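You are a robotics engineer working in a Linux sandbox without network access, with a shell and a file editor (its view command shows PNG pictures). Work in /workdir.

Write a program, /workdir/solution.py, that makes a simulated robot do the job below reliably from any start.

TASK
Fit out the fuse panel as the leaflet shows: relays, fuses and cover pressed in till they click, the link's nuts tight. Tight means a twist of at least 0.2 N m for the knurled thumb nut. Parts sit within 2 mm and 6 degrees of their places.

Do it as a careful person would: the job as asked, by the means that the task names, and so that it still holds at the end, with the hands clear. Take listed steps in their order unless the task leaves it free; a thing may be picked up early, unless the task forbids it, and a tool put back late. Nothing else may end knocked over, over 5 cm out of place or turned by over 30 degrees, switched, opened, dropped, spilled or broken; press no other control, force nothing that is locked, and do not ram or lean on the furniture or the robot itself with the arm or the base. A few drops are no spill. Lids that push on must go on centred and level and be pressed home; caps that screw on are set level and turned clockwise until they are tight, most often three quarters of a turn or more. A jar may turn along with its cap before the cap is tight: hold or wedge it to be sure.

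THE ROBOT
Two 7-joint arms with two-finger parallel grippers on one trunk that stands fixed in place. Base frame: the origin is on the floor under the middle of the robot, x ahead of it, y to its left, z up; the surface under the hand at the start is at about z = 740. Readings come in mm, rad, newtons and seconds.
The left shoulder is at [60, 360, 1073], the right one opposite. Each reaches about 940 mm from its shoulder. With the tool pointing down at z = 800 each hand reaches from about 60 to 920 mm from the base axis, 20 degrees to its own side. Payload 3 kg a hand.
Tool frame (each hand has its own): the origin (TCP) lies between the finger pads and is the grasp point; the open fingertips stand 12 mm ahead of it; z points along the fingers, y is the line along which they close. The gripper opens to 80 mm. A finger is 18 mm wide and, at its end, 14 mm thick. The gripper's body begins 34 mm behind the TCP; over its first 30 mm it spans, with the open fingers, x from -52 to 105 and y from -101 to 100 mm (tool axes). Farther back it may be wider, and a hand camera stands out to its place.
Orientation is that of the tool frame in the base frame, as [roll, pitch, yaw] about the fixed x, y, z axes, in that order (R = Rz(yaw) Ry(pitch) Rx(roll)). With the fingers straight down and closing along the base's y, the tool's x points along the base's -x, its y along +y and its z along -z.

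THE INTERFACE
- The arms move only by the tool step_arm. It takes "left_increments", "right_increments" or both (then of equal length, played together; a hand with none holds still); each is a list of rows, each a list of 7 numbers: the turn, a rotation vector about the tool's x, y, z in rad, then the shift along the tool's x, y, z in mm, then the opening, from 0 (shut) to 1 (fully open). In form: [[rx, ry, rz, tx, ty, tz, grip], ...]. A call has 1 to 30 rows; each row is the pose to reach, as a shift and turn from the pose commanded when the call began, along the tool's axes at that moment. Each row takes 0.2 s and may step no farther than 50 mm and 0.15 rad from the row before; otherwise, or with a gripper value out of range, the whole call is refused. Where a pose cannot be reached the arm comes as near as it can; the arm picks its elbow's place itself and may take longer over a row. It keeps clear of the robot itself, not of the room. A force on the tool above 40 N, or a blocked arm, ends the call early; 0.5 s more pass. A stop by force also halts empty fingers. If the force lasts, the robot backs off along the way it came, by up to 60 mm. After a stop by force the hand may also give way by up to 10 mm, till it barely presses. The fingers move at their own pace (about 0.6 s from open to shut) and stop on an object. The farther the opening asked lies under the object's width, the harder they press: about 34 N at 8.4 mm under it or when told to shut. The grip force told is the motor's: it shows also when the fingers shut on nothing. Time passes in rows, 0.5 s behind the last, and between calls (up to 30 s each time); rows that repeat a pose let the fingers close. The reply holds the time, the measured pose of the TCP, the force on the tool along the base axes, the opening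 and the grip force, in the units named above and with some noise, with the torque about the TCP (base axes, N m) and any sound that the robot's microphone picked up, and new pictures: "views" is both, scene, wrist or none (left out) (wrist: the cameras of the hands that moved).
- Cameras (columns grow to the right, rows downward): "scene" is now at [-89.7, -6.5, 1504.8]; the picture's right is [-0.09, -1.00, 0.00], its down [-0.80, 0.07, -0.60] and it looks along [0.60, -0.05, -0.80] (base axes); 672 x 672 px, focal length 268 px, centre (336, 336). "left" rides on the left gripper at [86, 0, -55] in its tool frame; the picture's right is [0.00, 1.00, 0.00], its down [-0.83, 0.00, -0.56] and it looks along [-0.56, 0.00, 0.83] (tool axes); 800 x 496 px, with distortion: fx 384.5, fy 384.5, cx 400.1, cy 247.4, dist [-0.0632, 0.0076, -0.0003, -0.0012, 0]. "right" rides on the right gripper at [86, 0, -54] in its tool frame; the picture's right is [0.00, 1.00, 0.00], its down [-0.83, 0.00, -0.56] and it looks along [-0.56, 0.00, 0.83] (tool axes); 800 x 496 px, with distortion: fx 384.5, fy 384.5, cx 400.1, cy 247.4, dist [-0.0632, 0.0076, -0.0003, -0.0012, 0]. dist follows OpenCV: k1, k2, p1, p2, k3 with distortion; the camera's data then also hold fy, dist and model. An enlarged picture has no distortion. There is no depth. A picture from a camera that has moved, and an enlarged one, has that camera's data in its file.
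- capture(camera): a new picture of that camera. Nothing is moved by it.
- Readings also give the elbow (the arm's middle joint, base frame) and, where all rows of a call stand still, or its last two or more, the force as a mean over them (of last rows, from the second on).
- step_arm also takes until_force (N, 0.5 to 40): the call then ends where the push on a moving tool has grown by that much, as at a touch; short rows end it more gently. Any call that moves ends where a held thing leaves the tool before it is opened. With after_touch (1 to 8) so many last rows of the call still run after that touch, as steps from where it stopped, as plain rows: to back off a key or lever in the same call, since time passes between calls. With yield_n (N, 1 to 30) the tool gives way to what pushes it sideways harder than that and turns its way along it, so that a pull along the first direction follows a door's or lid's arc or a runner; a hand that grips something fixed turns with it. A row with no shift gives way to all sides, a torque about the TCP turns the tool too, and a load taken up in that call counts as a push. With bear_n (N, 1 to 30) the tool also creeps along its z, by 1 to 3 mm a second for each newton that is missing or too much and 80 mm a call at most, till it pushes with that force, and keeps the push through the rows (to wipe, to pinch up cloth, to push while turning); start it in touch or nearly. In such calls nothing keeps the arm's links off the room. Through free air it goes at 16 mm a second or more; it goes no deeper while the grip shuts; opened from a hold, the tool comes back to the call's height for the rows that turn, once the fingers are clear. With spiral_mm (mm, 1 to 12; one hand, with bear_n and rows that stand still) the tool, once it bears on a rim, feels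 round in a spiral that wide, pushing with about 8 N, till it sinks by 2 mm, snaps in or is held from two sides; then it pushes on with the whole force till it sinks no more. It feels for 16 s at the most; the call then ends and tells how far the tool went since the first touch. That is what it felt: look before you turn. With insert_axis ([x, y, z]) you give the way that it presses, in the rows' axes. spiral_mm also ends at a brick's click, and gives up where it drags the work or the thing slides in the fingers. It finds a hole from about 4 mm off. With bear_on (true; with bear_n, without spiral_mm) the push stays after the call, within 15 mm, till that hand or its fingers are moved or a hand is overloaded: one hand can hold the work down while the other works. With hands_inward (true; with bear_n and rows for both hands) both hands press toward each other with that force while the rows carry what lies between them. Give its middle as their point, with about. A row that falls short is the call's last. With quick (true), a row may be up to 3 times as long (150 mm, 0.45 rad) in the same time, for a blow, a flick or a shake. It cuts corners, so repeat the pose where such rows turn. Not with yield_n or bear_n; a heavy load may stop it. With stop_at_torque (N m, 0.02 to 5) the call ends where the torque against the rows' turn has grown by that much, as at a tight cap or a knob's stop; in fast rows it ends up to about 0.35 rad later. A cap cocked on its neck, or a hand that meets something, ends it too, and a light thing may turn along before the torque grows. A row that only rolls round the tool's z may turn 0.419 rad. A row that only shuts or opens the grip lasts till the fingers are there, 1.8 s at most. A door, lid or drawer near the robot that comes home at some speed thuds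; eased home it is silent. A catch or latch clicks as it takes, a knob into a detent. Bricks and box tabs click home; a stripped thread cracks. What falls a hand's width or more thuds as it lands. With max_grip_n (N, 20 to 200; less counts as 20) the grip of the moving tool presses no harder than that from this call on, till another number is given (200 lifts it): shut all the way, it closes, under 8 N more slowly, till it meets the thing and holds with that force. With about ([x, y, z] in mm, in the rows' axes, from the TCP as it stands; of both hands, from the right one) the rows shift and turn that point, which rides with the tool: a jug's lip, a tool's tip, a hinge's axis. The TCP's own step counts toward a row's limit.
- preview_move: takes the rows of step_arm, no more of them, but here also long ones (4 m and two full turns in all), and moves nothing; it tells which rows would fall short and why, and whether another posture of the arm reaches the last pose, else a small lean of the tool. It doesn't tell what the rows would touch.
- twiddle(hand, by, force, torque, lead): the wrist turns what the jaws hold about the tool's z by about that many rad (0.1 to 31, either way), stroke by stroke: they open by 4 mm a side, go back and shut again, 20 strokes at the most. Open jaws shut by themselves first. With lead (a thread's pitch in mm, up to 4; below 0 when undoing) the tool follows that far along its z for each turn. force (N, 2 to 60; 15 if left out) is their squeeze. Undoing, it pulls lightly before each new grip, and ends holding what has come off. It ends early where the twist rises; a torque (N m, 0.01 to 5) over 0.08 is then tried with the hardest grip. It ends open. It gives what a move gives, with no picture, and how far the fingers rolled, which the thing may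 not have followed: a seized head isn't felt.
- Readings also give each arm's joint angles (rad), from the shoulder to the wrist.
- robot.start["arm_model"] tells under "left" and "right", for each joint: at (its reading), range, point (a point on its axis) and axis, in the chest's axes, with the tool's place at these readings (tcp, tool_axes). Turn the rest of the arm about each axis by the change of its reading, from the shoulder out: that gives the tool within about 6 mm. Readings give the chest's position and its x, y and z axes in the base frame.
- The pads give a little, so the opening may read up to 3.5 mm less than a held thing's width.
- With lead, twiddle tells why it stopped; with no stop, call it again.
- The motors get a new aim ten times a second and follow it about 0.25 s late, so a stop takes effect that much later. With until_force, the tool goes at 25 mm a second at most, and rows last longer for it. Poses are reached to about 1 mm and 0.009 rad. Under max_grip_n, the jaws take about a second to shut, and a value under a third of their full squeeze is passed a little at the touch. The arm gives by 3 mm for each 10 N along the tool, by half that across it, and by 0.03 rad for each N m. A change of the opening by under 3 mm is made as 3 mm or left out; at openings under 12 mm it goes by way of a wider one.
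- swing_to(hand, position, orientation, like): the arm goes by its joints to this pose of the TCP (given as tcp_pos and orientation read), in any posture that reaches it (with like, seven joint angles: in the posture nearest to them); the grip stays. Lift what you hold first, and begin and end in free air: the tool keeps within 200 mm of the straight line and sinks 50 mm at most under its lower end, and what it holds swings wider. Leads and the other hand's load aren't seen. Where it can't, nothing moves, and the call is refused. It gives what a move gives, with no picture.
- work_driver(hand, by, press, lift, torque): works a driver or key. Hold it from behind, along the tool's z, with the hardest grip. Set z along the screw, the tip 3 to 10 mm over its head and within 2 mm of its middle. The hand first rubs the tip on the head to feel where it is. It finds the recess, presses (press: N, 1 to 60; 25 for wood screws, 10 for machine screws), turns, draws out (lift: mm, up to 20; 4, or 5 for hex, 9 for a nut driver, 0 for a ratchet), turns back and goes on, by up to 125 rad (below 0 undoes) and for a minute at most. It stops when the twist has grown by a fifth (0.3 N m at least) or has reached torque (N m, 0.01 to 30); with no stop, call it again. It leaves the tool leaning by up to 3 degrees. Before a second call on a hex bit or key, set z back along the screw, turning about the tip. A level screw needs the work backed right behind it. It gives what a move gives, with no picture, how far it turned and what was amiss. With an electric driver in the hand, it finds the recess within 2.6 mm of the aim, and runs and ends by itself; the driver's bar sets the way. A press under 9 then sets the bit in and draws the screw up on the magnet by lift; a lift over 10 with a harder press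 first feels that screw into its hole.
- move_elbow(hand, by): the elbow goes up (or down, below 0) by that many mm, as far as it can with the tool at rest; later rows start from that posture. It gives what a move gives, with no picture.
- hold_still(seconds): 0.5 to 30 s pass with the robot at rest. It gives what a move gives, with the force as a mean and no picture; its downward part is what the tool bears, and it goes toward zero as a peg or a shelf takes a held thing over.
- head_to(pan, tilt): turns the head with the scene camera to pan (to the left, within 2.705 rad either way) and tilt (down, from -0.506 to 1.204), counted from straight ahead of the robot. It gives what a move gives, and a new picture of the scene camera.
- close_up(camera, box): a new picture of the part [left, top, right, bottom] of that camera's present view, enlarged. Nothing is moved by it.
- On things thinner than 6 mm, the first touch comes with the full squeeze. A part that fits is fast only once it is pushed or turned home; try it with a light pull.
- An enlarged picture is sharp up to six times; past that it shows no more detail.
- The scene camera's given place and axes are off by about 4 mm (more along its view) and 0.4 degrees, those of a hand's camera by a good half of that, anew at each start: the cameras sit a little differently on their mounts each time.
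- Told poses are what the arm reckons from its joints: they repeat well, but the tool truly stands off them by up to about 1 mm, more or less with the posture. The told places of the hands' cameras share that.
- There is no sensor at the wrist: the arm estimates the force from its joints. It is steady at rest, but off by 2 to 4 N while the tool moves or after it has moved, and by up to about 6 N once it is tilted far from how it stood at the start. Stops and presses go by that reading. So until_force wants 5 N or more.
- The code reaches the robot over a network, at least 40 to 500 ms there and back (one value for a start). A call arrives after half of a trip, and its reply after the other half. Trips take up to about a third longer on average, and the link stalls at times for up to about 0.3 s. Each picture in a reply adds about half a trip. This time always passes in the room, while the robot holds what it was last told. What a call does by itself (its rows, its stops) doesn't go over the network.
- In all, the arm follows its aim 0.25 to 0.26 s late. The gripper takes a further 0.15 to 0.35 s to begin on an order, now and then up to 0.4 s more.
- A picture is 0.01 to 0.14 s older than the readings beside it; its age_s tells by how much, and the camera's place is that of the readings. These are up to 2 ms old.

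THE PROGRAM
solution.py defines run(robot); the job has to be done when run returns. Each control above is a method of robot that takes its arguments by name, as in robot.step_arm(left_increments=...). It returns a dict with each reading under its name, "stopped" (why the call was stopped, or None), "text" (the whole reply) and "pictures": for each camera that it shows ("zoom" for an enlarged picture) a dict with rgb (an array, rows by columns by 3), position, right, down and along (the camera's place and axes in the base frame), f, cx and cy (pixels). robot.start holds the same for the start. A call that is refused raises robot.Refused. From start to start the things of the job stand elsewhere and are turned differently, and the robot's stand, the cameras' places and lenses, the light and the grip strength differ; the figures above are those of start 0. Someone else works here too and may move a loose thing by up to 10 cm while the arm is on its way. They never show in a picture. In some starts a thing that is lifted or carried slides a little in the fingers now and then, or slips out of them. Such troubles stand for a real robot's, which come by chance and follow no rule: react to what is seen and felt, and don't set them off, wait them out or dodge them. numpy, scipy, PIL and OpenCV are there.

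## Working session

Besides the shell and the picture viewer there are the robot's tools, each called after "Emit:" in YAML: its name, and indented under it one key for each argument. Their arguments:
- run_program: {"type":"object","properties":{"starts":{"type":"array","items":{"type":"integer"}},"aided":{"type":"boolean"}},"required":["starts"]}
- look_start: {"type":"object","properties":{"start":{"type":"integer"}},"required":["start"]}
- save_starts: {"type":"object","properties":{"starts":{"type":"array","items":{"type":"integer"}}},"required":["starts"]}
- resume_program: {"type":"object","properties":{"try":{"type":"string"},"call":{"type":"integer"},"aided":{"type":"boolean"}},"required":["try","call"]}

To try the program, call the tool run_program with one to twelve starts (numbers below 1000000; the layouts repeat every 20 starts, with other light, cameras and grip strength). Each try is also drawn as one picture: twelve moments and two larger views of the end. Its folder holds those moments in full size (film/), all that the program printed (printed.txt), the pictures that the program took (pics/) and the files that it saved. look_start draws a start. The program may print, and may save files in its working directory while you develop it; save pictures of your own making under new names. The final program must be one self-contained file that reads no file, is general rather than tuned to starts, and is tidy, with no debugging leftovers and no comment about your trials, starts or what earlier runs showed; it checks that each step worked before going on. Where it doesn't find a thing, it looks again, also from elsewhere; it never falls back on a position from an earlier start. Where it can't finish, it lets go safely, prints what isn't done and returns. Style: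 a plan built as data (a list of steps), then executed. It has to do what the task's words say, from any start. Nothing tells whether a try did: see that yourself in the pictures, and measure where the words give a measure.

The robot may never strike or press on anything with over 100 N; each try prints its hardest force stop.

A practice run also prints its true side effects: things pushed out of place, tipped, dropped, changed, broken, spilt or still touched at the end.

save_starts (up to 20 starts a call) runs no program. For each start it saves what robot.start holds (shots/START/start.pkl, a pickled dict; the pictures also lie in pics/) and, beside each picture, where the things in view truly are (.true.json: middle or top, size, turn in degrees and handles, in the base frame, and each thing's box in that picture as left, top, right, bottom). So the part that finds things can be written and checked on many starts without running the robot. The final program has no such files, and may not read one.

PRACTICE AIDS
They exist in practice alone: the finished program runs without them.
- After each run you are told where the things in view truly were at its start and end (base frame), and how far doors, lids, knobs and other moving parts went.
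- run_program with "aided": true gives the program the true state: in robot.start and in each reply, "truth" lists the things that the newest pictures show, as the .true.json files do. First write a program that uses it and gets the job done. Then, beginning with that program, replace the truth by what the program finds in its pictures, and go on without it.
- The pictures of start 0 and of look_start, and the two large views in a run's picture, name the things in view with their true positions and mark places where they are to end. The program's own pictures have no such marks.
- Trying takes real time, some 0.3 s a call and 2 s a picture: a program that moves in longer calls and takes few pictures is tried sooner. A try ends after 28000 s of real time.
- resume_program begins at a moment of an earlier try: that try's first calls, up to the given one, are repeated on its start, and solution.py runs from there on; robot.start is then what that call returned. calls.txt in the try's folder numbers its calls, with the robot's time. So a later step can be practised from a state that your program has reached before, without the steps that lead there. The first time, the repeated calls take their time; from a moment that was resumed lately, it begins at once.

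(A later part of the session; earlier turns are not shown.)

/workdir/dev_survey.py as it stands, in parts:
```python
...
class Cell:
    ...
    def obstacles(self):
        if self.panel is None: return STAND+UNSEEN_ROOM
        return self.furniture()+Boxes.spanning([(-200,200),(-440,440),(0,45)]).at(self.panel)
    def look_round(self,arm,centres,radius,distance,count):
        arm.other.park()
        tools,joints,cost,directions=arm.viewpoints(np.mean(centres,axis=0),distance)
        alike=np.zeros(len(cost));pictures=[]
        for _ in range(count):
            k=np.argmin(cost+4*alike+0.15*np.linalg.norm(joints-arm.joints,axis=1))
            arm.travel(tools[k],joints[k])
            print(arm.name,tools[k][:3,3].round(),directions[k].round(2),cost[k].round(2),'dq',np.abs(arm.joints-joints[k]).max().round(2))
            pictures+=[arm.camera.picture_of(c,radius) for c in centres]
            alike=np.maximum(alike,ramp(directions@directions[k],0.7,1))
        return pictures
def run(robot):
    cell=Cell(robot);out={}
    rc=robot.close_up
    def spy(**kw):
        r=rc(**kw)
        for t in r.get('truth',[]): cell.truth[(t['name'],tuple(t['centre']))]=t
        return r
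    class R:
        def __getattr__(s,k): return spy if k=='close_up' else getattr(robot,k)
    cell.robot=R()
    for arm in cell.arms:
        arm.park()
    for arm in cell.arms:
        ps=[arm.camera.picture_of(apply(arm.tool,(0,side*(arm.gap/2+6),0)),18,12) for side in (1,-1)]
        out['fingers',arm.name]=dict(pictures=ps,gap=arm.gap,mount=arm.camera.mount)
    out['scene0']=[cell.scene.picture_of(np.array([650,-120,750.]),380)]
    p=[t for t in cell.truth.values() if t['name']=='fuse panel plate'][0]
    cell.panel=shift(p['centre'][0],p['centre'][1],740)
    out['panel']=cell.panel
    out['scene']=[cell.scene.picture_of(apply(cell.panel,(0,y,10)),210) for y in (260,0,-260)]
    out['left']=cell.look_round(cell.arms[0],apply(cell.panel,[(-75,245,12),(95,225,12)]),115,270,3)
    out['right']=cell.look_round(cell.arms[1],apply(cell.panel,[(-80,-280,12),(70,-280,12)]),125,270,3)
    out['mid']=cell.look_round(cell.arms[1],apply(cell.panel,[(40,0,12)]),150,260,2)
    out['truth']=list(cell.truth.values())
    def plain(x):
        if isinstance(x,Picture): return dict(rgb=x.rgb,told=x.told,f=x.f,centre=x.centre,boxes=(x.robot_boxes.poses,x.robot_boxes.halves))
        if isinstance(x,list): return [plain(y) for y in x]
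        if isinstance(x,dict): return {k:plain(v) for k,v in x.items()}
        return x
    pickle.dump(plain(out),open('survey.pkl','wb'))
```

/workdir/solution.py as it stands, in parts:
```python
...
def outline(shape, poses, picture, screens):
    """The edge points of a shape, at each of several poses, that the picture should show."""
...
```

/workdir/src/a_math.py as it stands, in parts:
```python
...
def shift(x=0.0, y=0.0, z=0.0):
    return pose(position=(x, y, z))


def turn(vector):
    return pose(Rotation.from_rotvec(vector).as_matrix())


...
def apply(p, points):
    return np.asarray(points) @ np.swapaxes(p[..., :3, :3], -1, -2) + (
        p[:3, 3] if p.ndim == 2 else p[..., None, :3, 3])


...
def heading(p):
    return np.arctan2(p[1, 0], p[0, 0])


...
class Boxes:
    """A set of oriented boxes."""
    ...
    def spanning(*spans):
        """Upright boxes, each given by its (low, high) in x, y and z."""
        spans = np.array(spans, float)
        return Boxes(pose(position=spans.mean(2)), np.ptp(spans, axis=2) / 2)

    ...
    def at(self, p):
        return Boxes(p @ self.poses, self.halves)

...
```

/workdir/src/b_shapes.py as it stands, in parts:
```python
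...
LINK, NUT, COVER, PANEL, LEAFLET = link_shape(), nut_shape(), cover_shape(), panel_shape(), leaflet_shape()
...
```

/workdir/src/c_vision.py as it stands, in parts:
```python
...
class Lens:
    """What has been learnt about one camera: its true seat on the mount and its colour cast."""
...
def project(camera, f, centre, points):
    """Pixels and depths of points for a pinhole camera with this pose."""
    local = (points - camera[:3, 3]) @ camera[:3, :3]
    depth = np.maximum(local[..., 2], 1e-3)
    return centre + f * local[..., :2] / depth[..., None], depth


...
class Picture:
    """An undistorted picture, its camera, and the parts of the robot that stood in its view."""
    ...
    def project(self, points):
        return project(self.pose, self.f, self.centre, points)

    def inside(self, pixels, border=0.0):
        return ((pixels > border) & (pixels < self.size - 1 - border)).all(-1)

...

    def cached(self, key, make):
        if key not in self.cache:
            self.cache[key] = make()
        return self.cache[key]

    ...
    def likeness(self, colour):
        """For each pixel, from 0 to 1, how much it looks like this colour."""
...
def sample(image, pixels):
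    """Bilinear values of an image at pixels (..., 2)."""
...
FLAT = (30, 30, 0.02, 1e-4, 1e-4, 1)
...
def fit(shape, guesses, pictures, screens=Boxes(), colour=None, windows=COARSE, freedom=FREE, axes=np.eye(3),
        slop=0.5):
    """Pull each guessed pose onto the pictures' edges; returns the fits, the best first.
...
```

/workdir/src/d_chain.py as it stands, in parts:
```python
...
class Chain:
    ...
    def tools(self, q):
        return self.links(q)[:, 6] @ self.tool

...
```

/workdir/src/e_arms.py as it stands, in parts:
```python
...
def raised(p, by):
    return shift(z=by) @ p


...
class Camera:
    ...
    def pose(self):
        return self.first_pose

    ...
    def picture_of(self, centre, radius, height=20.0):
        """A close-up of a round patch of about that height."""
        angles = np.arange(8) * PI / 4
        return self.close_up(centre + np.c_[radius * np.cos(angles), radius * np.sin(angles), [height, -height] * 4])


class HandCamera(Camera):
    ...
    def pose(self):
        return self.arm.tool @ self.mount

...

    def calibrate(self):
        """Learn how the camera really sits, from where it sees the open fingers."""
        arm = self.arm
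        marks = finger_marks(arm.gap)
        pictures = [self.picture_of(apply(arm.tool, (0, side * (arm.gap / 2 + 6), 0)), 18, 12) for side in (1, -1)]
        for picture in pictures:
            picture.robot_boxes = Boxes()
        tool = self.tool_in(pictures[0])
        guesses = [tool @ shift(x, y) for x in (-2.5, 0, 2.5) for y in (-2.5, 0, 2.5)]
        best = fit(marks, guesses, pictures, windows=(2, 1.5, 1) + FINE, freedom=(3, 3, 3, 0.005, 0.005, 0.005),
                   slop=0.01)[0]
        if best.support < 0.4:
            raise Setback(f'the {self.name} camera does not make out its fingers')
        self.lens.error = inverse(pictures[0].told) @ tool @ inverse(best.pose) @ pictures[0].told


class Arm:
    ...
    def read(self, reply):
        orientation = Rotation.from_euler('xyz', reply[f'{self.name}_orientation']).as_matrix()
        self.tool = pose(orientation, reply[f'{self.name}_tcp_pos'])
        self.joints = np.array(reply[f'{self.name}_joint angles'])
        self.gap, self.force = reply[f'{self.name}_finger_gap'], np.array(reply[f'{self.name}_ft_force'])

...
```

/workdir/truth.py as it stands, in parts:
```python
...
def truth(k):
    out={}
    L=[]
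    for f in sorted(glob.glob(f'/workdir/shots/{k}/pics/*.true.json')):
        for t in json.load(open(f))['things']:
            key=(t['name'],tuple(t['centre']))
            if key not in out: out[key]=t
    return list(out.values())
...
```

View /workdir/v/a.png

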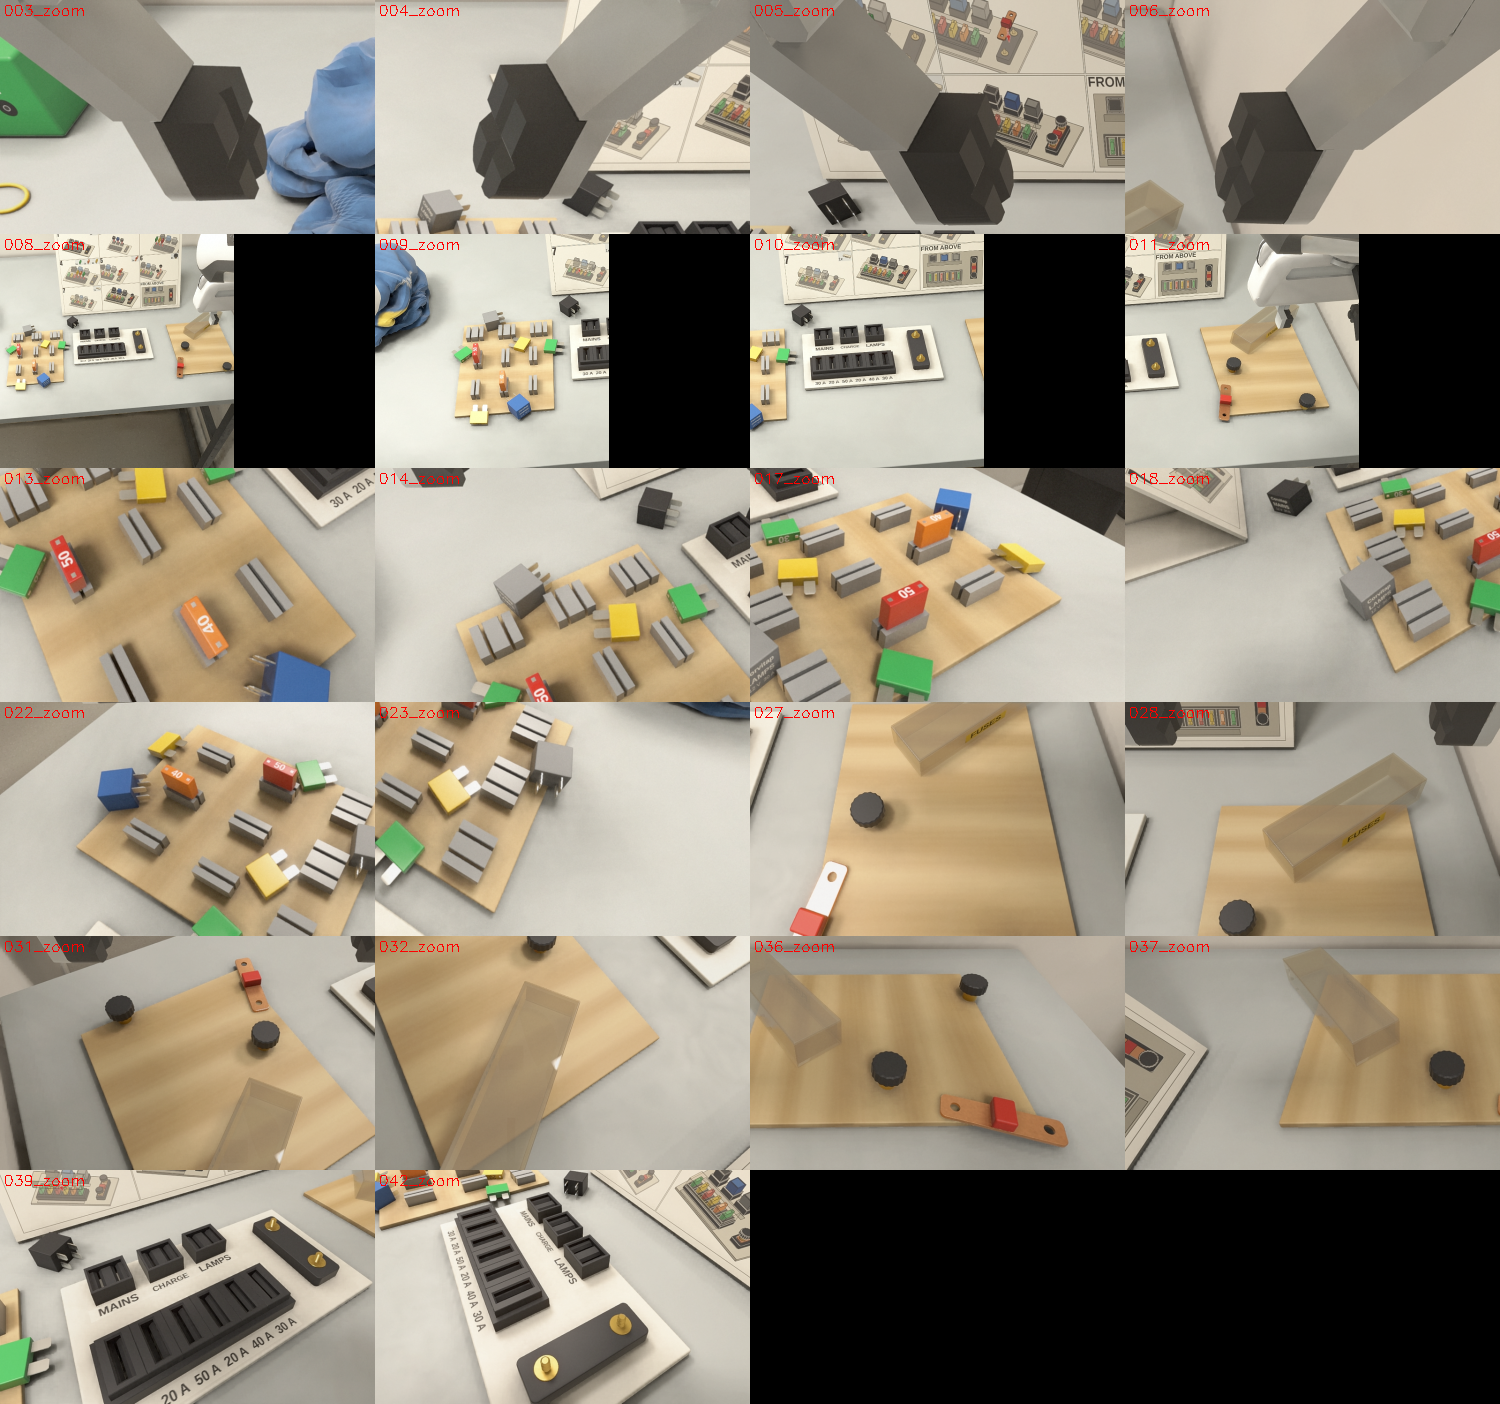

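```bash
cd /workdir && python - <<'EOF'
s=open('src/c_vision.py').read()
s=s[:s.index('def calibrate(')]
s+='''CELL = 2.5


def top_view(pictures, colour, frame, area, height, known):
    """A level map of how much each place looks like the colour, and of how often it was seen at all."""
    xs, ys = (np.arange(low, high, CELL) for low, high in area)
    grid = apply(frame, np.stack(np.broadcast_arrays(xs[:, None], ys, height), -1).reshape(-1, 3))
    like, seen = np.zeros((2, len(grid)), np.float32)
    for picture, free in zip(pictures, known):
        pixels = picture.project(grid)[0]
        within = picture.inside(pixels)
        weight = sample(free, pixels[within])
        like[within] += weight * sample(picture.likeness(colour), pixels[within])
        seen[within] += weight
    return (like / (seen + 0.05)).reshape(len(xs), -1), np.minimum(seen, 1).reshape(len(xs), -1)


def places(pictures, colour, footprint, frame, area, heights, known=Boxes(), yaws=(0.0,), count=4, rim=14.0):
    """Where a patch of this colour and footprint stands out from its surroundings: (score, pose), best first."""
    free = [picture.free_of(known) for picture in pictures]
    size = np.linalg.norm(footprint.corners()[:, :2], axis=1).max()
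    steps = np.arange(-int((size + rim) / CELL), int((size + rim) / CELL) + 1) * CELL
    around = np.stack(np.broadcast_arrays(steps[:, None], steps, 0.0), -1)
    flat = Boxes(pose(footprint.poses[:, :3, :3], footprint.poses[:, :3, 3] * (1, 1, 0)), footprint.halves)
    outside = [flat.at(turn(yaw * Z)).distance(around) for yaw in yaws]
    scores = []
    for height in heights:
        like, seen = top_view(pictures, colour, frame, area, height, free)
        for distance in outside:
            means = []
            for patch in (distance <= 0, (distance > 0.4 * rim) & (distance < rim)):
                kernel = (patch / patch.sum()).astype(np.float32)
                total, weight = (cv2.filter2D(x, -1, kernel, borderType=cv2.BORDER_CONSTANT) for x in (like * seen, seen))
                means.append(total / (weight + 0.15))
            scores.append(means[0] - 0.7 * means[1])
    which, best = np.argmax(scores, axis=0), np.max(scores, axis=0)
    found = []
    for _ in range(count):
        i, j = np.unravel_index(best.argmax(), best.shape)
        level, yaw = divmod(which[i, j], len(yaws))
        spot = shift(area[0][0] + i * CELL, area[1][0] + j * CELL, heights[level])
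        found.append((best[i, j], frame @ spot @ turn(yaws[yaw] * Z)))
        cv2.circle(best, (int(j), int(i)), int(max(15, 0.3 * size) / CELL), -1.0, -1)
    return found


'''
s=s.replace('''    def cached(self, key, make):''','''    def free_of(self, boxes):
        """A mask that is 0 where the robot or these boxes appear, and 1 elsewhere."""
        mask = np.ones(self.rgb.shape[:2], np.float32)
        pixels, depth = self.project((boxes + self.robot_boxes).corners().reshape(-1, 8, 3))
        for corners in pixels[depth.min(1) > 5]:
            cv2.fillConvexPoly(mask, cv2.convexHull(corners.clip(-9999, 9999).astype(np.int32)), 0.0)
        return mask

    def cached(self, key, make):''')
open('src/c_vision.py','w').write(s)
s=open('dev_survey.py').read()
s=s.replace('''    p=[t for t in cell.truth.values() if t['name']=='fuse panel plate'][0]
    cell.panel=shift(p['centre'][0],p['centre'][1],740)
''','''    cell.panel=find_panel(out['scene0'])
    for t in robot.capture(camera='scene')['truth']: cell.truth[(t['name'],tuple(t['centre']))]=t
''')
s=s.replace("def run(robot):",'''def find_panel(pictures):
    found=places(pictures,'black',PANEL.solid[1:7],shift(z=740),((300,1000),(-500,300)),(22,),yaws=np.arange(-6,7)*0.08,count=3,rim=22)
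    fits=fit(PANEL,[raised(p,-22) for s,p in found],pictures,windows=(8,6,4,3,2,1.5),freedom=FLAT)
    print([round(float(s),2) for s,p in found],[(f.pose[:2,3].round(1),round(heading(f.pose),3),round(f.support,2)) for f in fits])
    return fits[0].pose
def run(robot):''').replace("np.array([650,-120,750.]),380","np.array([650,-100,750.]),400")
open('dev_survey.py','w').write(s)
EOF
cat src/a_math.py src/b_shapes.py src/c_vision.py src/d_chain.py src/e_arms.py dev_survey.py > solution.py; python - <<'EOF'
import pickle,json
exec(open('solution.py').read())
for run in ('014_start0','014_start15'):
    d=json.load(open(f'runs/{run}/pics/008_zoom.json'));d['rgb']=cv2.imread(f'runs/{run}/pics/008_zoom.png')[...,::-1].copy()
    t=time.time();find_panel([Picture(d,Lens(),Boxes())]);print(time.time()-t)
EOF
```

```text
[0.72, 0.43, 0.39] [(array([606.2, -93.2]), np.float64(0.011), np.float64(0.65)), (array([ 616.7, -144.3]), np.float64(0.071), np.float64(0.34)), (array([ 352.7, -234.3]), np.float64(-0.066), np.float64(0.14))]
0.381725549697876
[0.69, 0.39, 0.37] [(array([783.9, -97.2]), np.float64(0.004), np.float64(0.53)), (array([ 792.5, -145.4]), np.float64(-0.002), np.float64(0.48)), (array([785.9, -42.6]), np.float64(-0.12), np.float64(0.36))]
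0.3423752784729004
```

```bash
cd /workdir && cat > dbg.py <<'EOF'
import pickle,json,glob,time,sys
np.set_printoptions(precision=2,suppress=True,linewidth=170)
def overlay(picture,items,gamma=0.75,screens=Boxes()):
    im=(255*(picture.rgb[...,::-1]/255.)**gamma).astype('u1').copy()
    for k,(shape,p) in enumerate(items):
        line=outline(shape,np.array(p)[None],picture,screens)
        for u in line.pixels: cv2.circle(im,tuple((u*16).round().astype(int)),14,[(0,0,255),(255,0,255),(0,255,0),(255,255,0)][k%4],-1,cv2.LINE_AA,4)
    return im
def sheet(ims,n=2,w=750,name='v/a.png'):
    h=w*5//8 if any(i.shape[0]!=i.shape[1] for i in ims) else w;out=[]
    for im in ims:
        s=min(w/im.shape[1],h/im.shape[0]);im=cv2.resize(im,None,fx=s,fy=s,interpolation=cv2.INTER_AREA);o=np.zeros((h,w,3),'u1');o[:im.shape[0],:im.shape[1]]=im[:h,:w];out.append(o)
    while len(out)%n: out.append(out[0]*0)
    cv2.imwrite(name,np.vstack([np.hstack(out[i:i+n]) for i in range(0,len(out),n)]))
def label(im,t):
    im=im.copy();cv2.putText(im,str(t),(3,int(im.shape[1]/25)),0,im.shape[1]/700,(0,0,255),max(1,im.shape[1]//400));return im
def unplain(d,lens):
    t=d['told'];return Picture(dict(rgb=d['rgb'],right=t[:3,0],down=t[:3,1],along=t[:3,2],position=t[:3,3],f=d['f'],cx=d['centre'][0],cy=d['centre'][1]),lens,Boxes(*d['boxes']))
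EOF
python - <<'EOF'
exec(open('solution.py').read());exec(open('dbg.py').read())
ims=[]
for run,x in (('014_start0',630),('014_start15',780)):
    d=json.load(open(f'runs/{run}/pics/008_zoom.json'));d['rgb']=cv2.imread(f'runs/{run}/pics/008_zoom.png')[...,::-1].copy()
    P=Picture(d,Lens(),Boxes());p=find_panel([P]);ims.append(overlay(P,[(PANEL,p),(PANEL,shift(x,-90,740))])[100:450,100:450])
sheet(ims)
EOF
```

```text
[0.72, 0.43, 0.39] [(array([606.2, -93.2]), np.float64(0.011), np.float64(0.65)), (array([ 616.7, -144.3]), np.float64(0.071), np.float64(0.34)), (array([ 352.7, -234.3]), np.float64(-0.066), np.float64(0.14))]
[0.69, 0.39, 0.37] [(array([783.9, -97.2]), np.float64(0.004), np.float64(0.53)), (array([ 792.5, -145.4]), np.float64(-0.002), np.float64(0.48)), (array([785.9, -42.6]), np.float64(-0.12), np.float64(0.36))]
```

View /workdir/v/a.png

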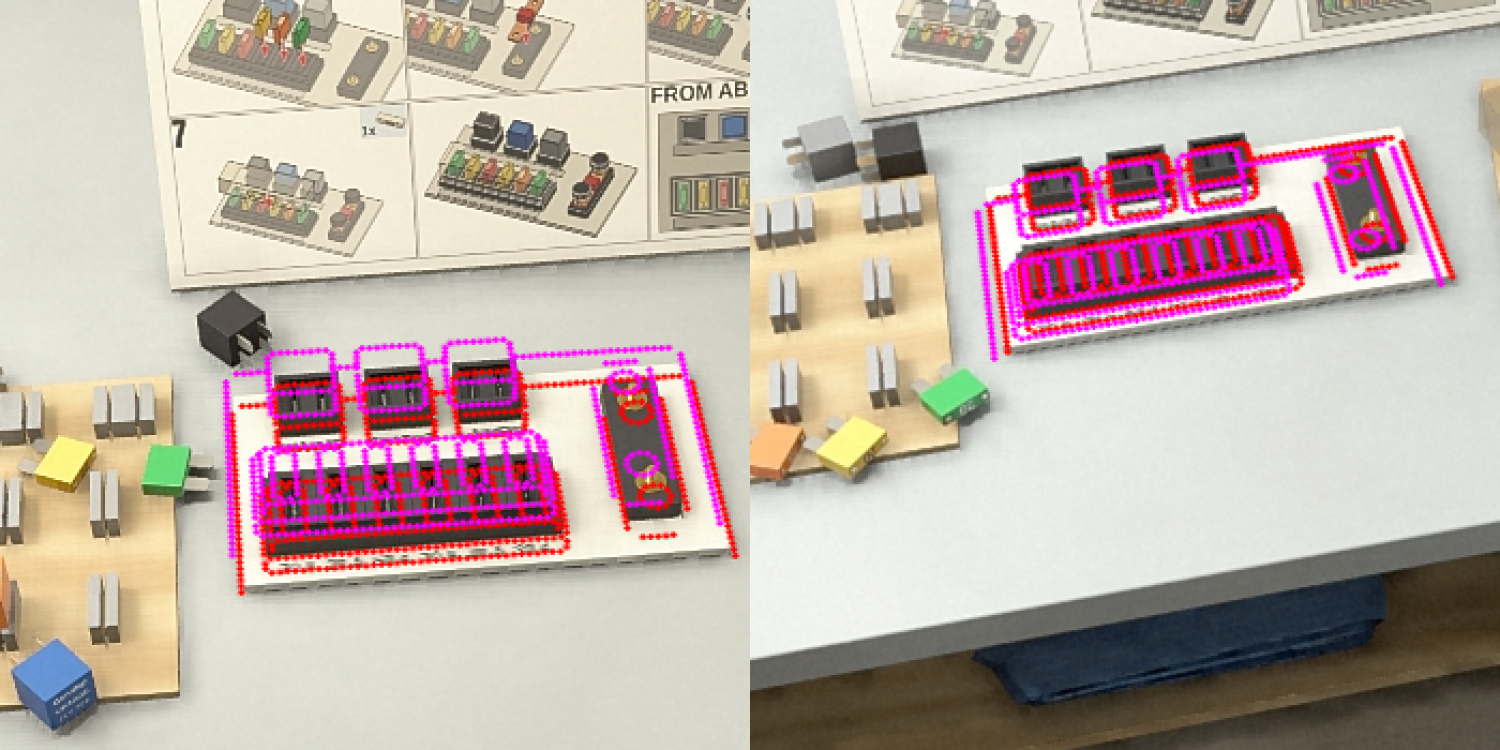

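```bash
cd /workdir && python - <<'EOF'
s=open('dev_survey.py').read()
a=s.index("    fits=fit(PANEL");b=s.index("def run(robot)")
s=s[:a]+"    print([(round(float(s),2),p[:2,3],round(heading(p),2)) for s,p in found])\n    return raised(found[0][1],-17)\n"+s[b:]
s=s.replace("(22,),yaws=np.arange(-6,7)*0.08","(17,),yaws=np.arange(-12,13)*0.04")
s=s.replace("Boxes.spanning([(-200,200),(-440,440),(0,45)])","Boxes.spanning([(-200,200),(-440,440),(0,15)])")
s=s.replace("pictures+=[arm.camera.picture_of(c,radius) for c in centres]","pictures+=[arm.camera.picture_of(c,radius) for c in centres]").replace("(-75,245,12),(95,225,12)]),115,270,3","(-80,245,12),(90,235,12)]),125,270,3")
s=s.replace("    out['truth']=list","    for arm in cell.arms:\n        for t in robot.capture(camera=arm.name)['truth']: cell.truth[(t['name'],tuple(t['centre']))]=t\n    out['truth']=list")
s=s.replace("            print(arm.name,tools[k]","            if 0: print(arm.name,tools[k]")
open('dev_survey.py','w').write(s)
EOF
cat src/a_math.py src/b_shapes.py src/c_vision.py src/d_chain.py src/e_arms.py dev_survey.py > solution.py
```

```text
(no output)
```

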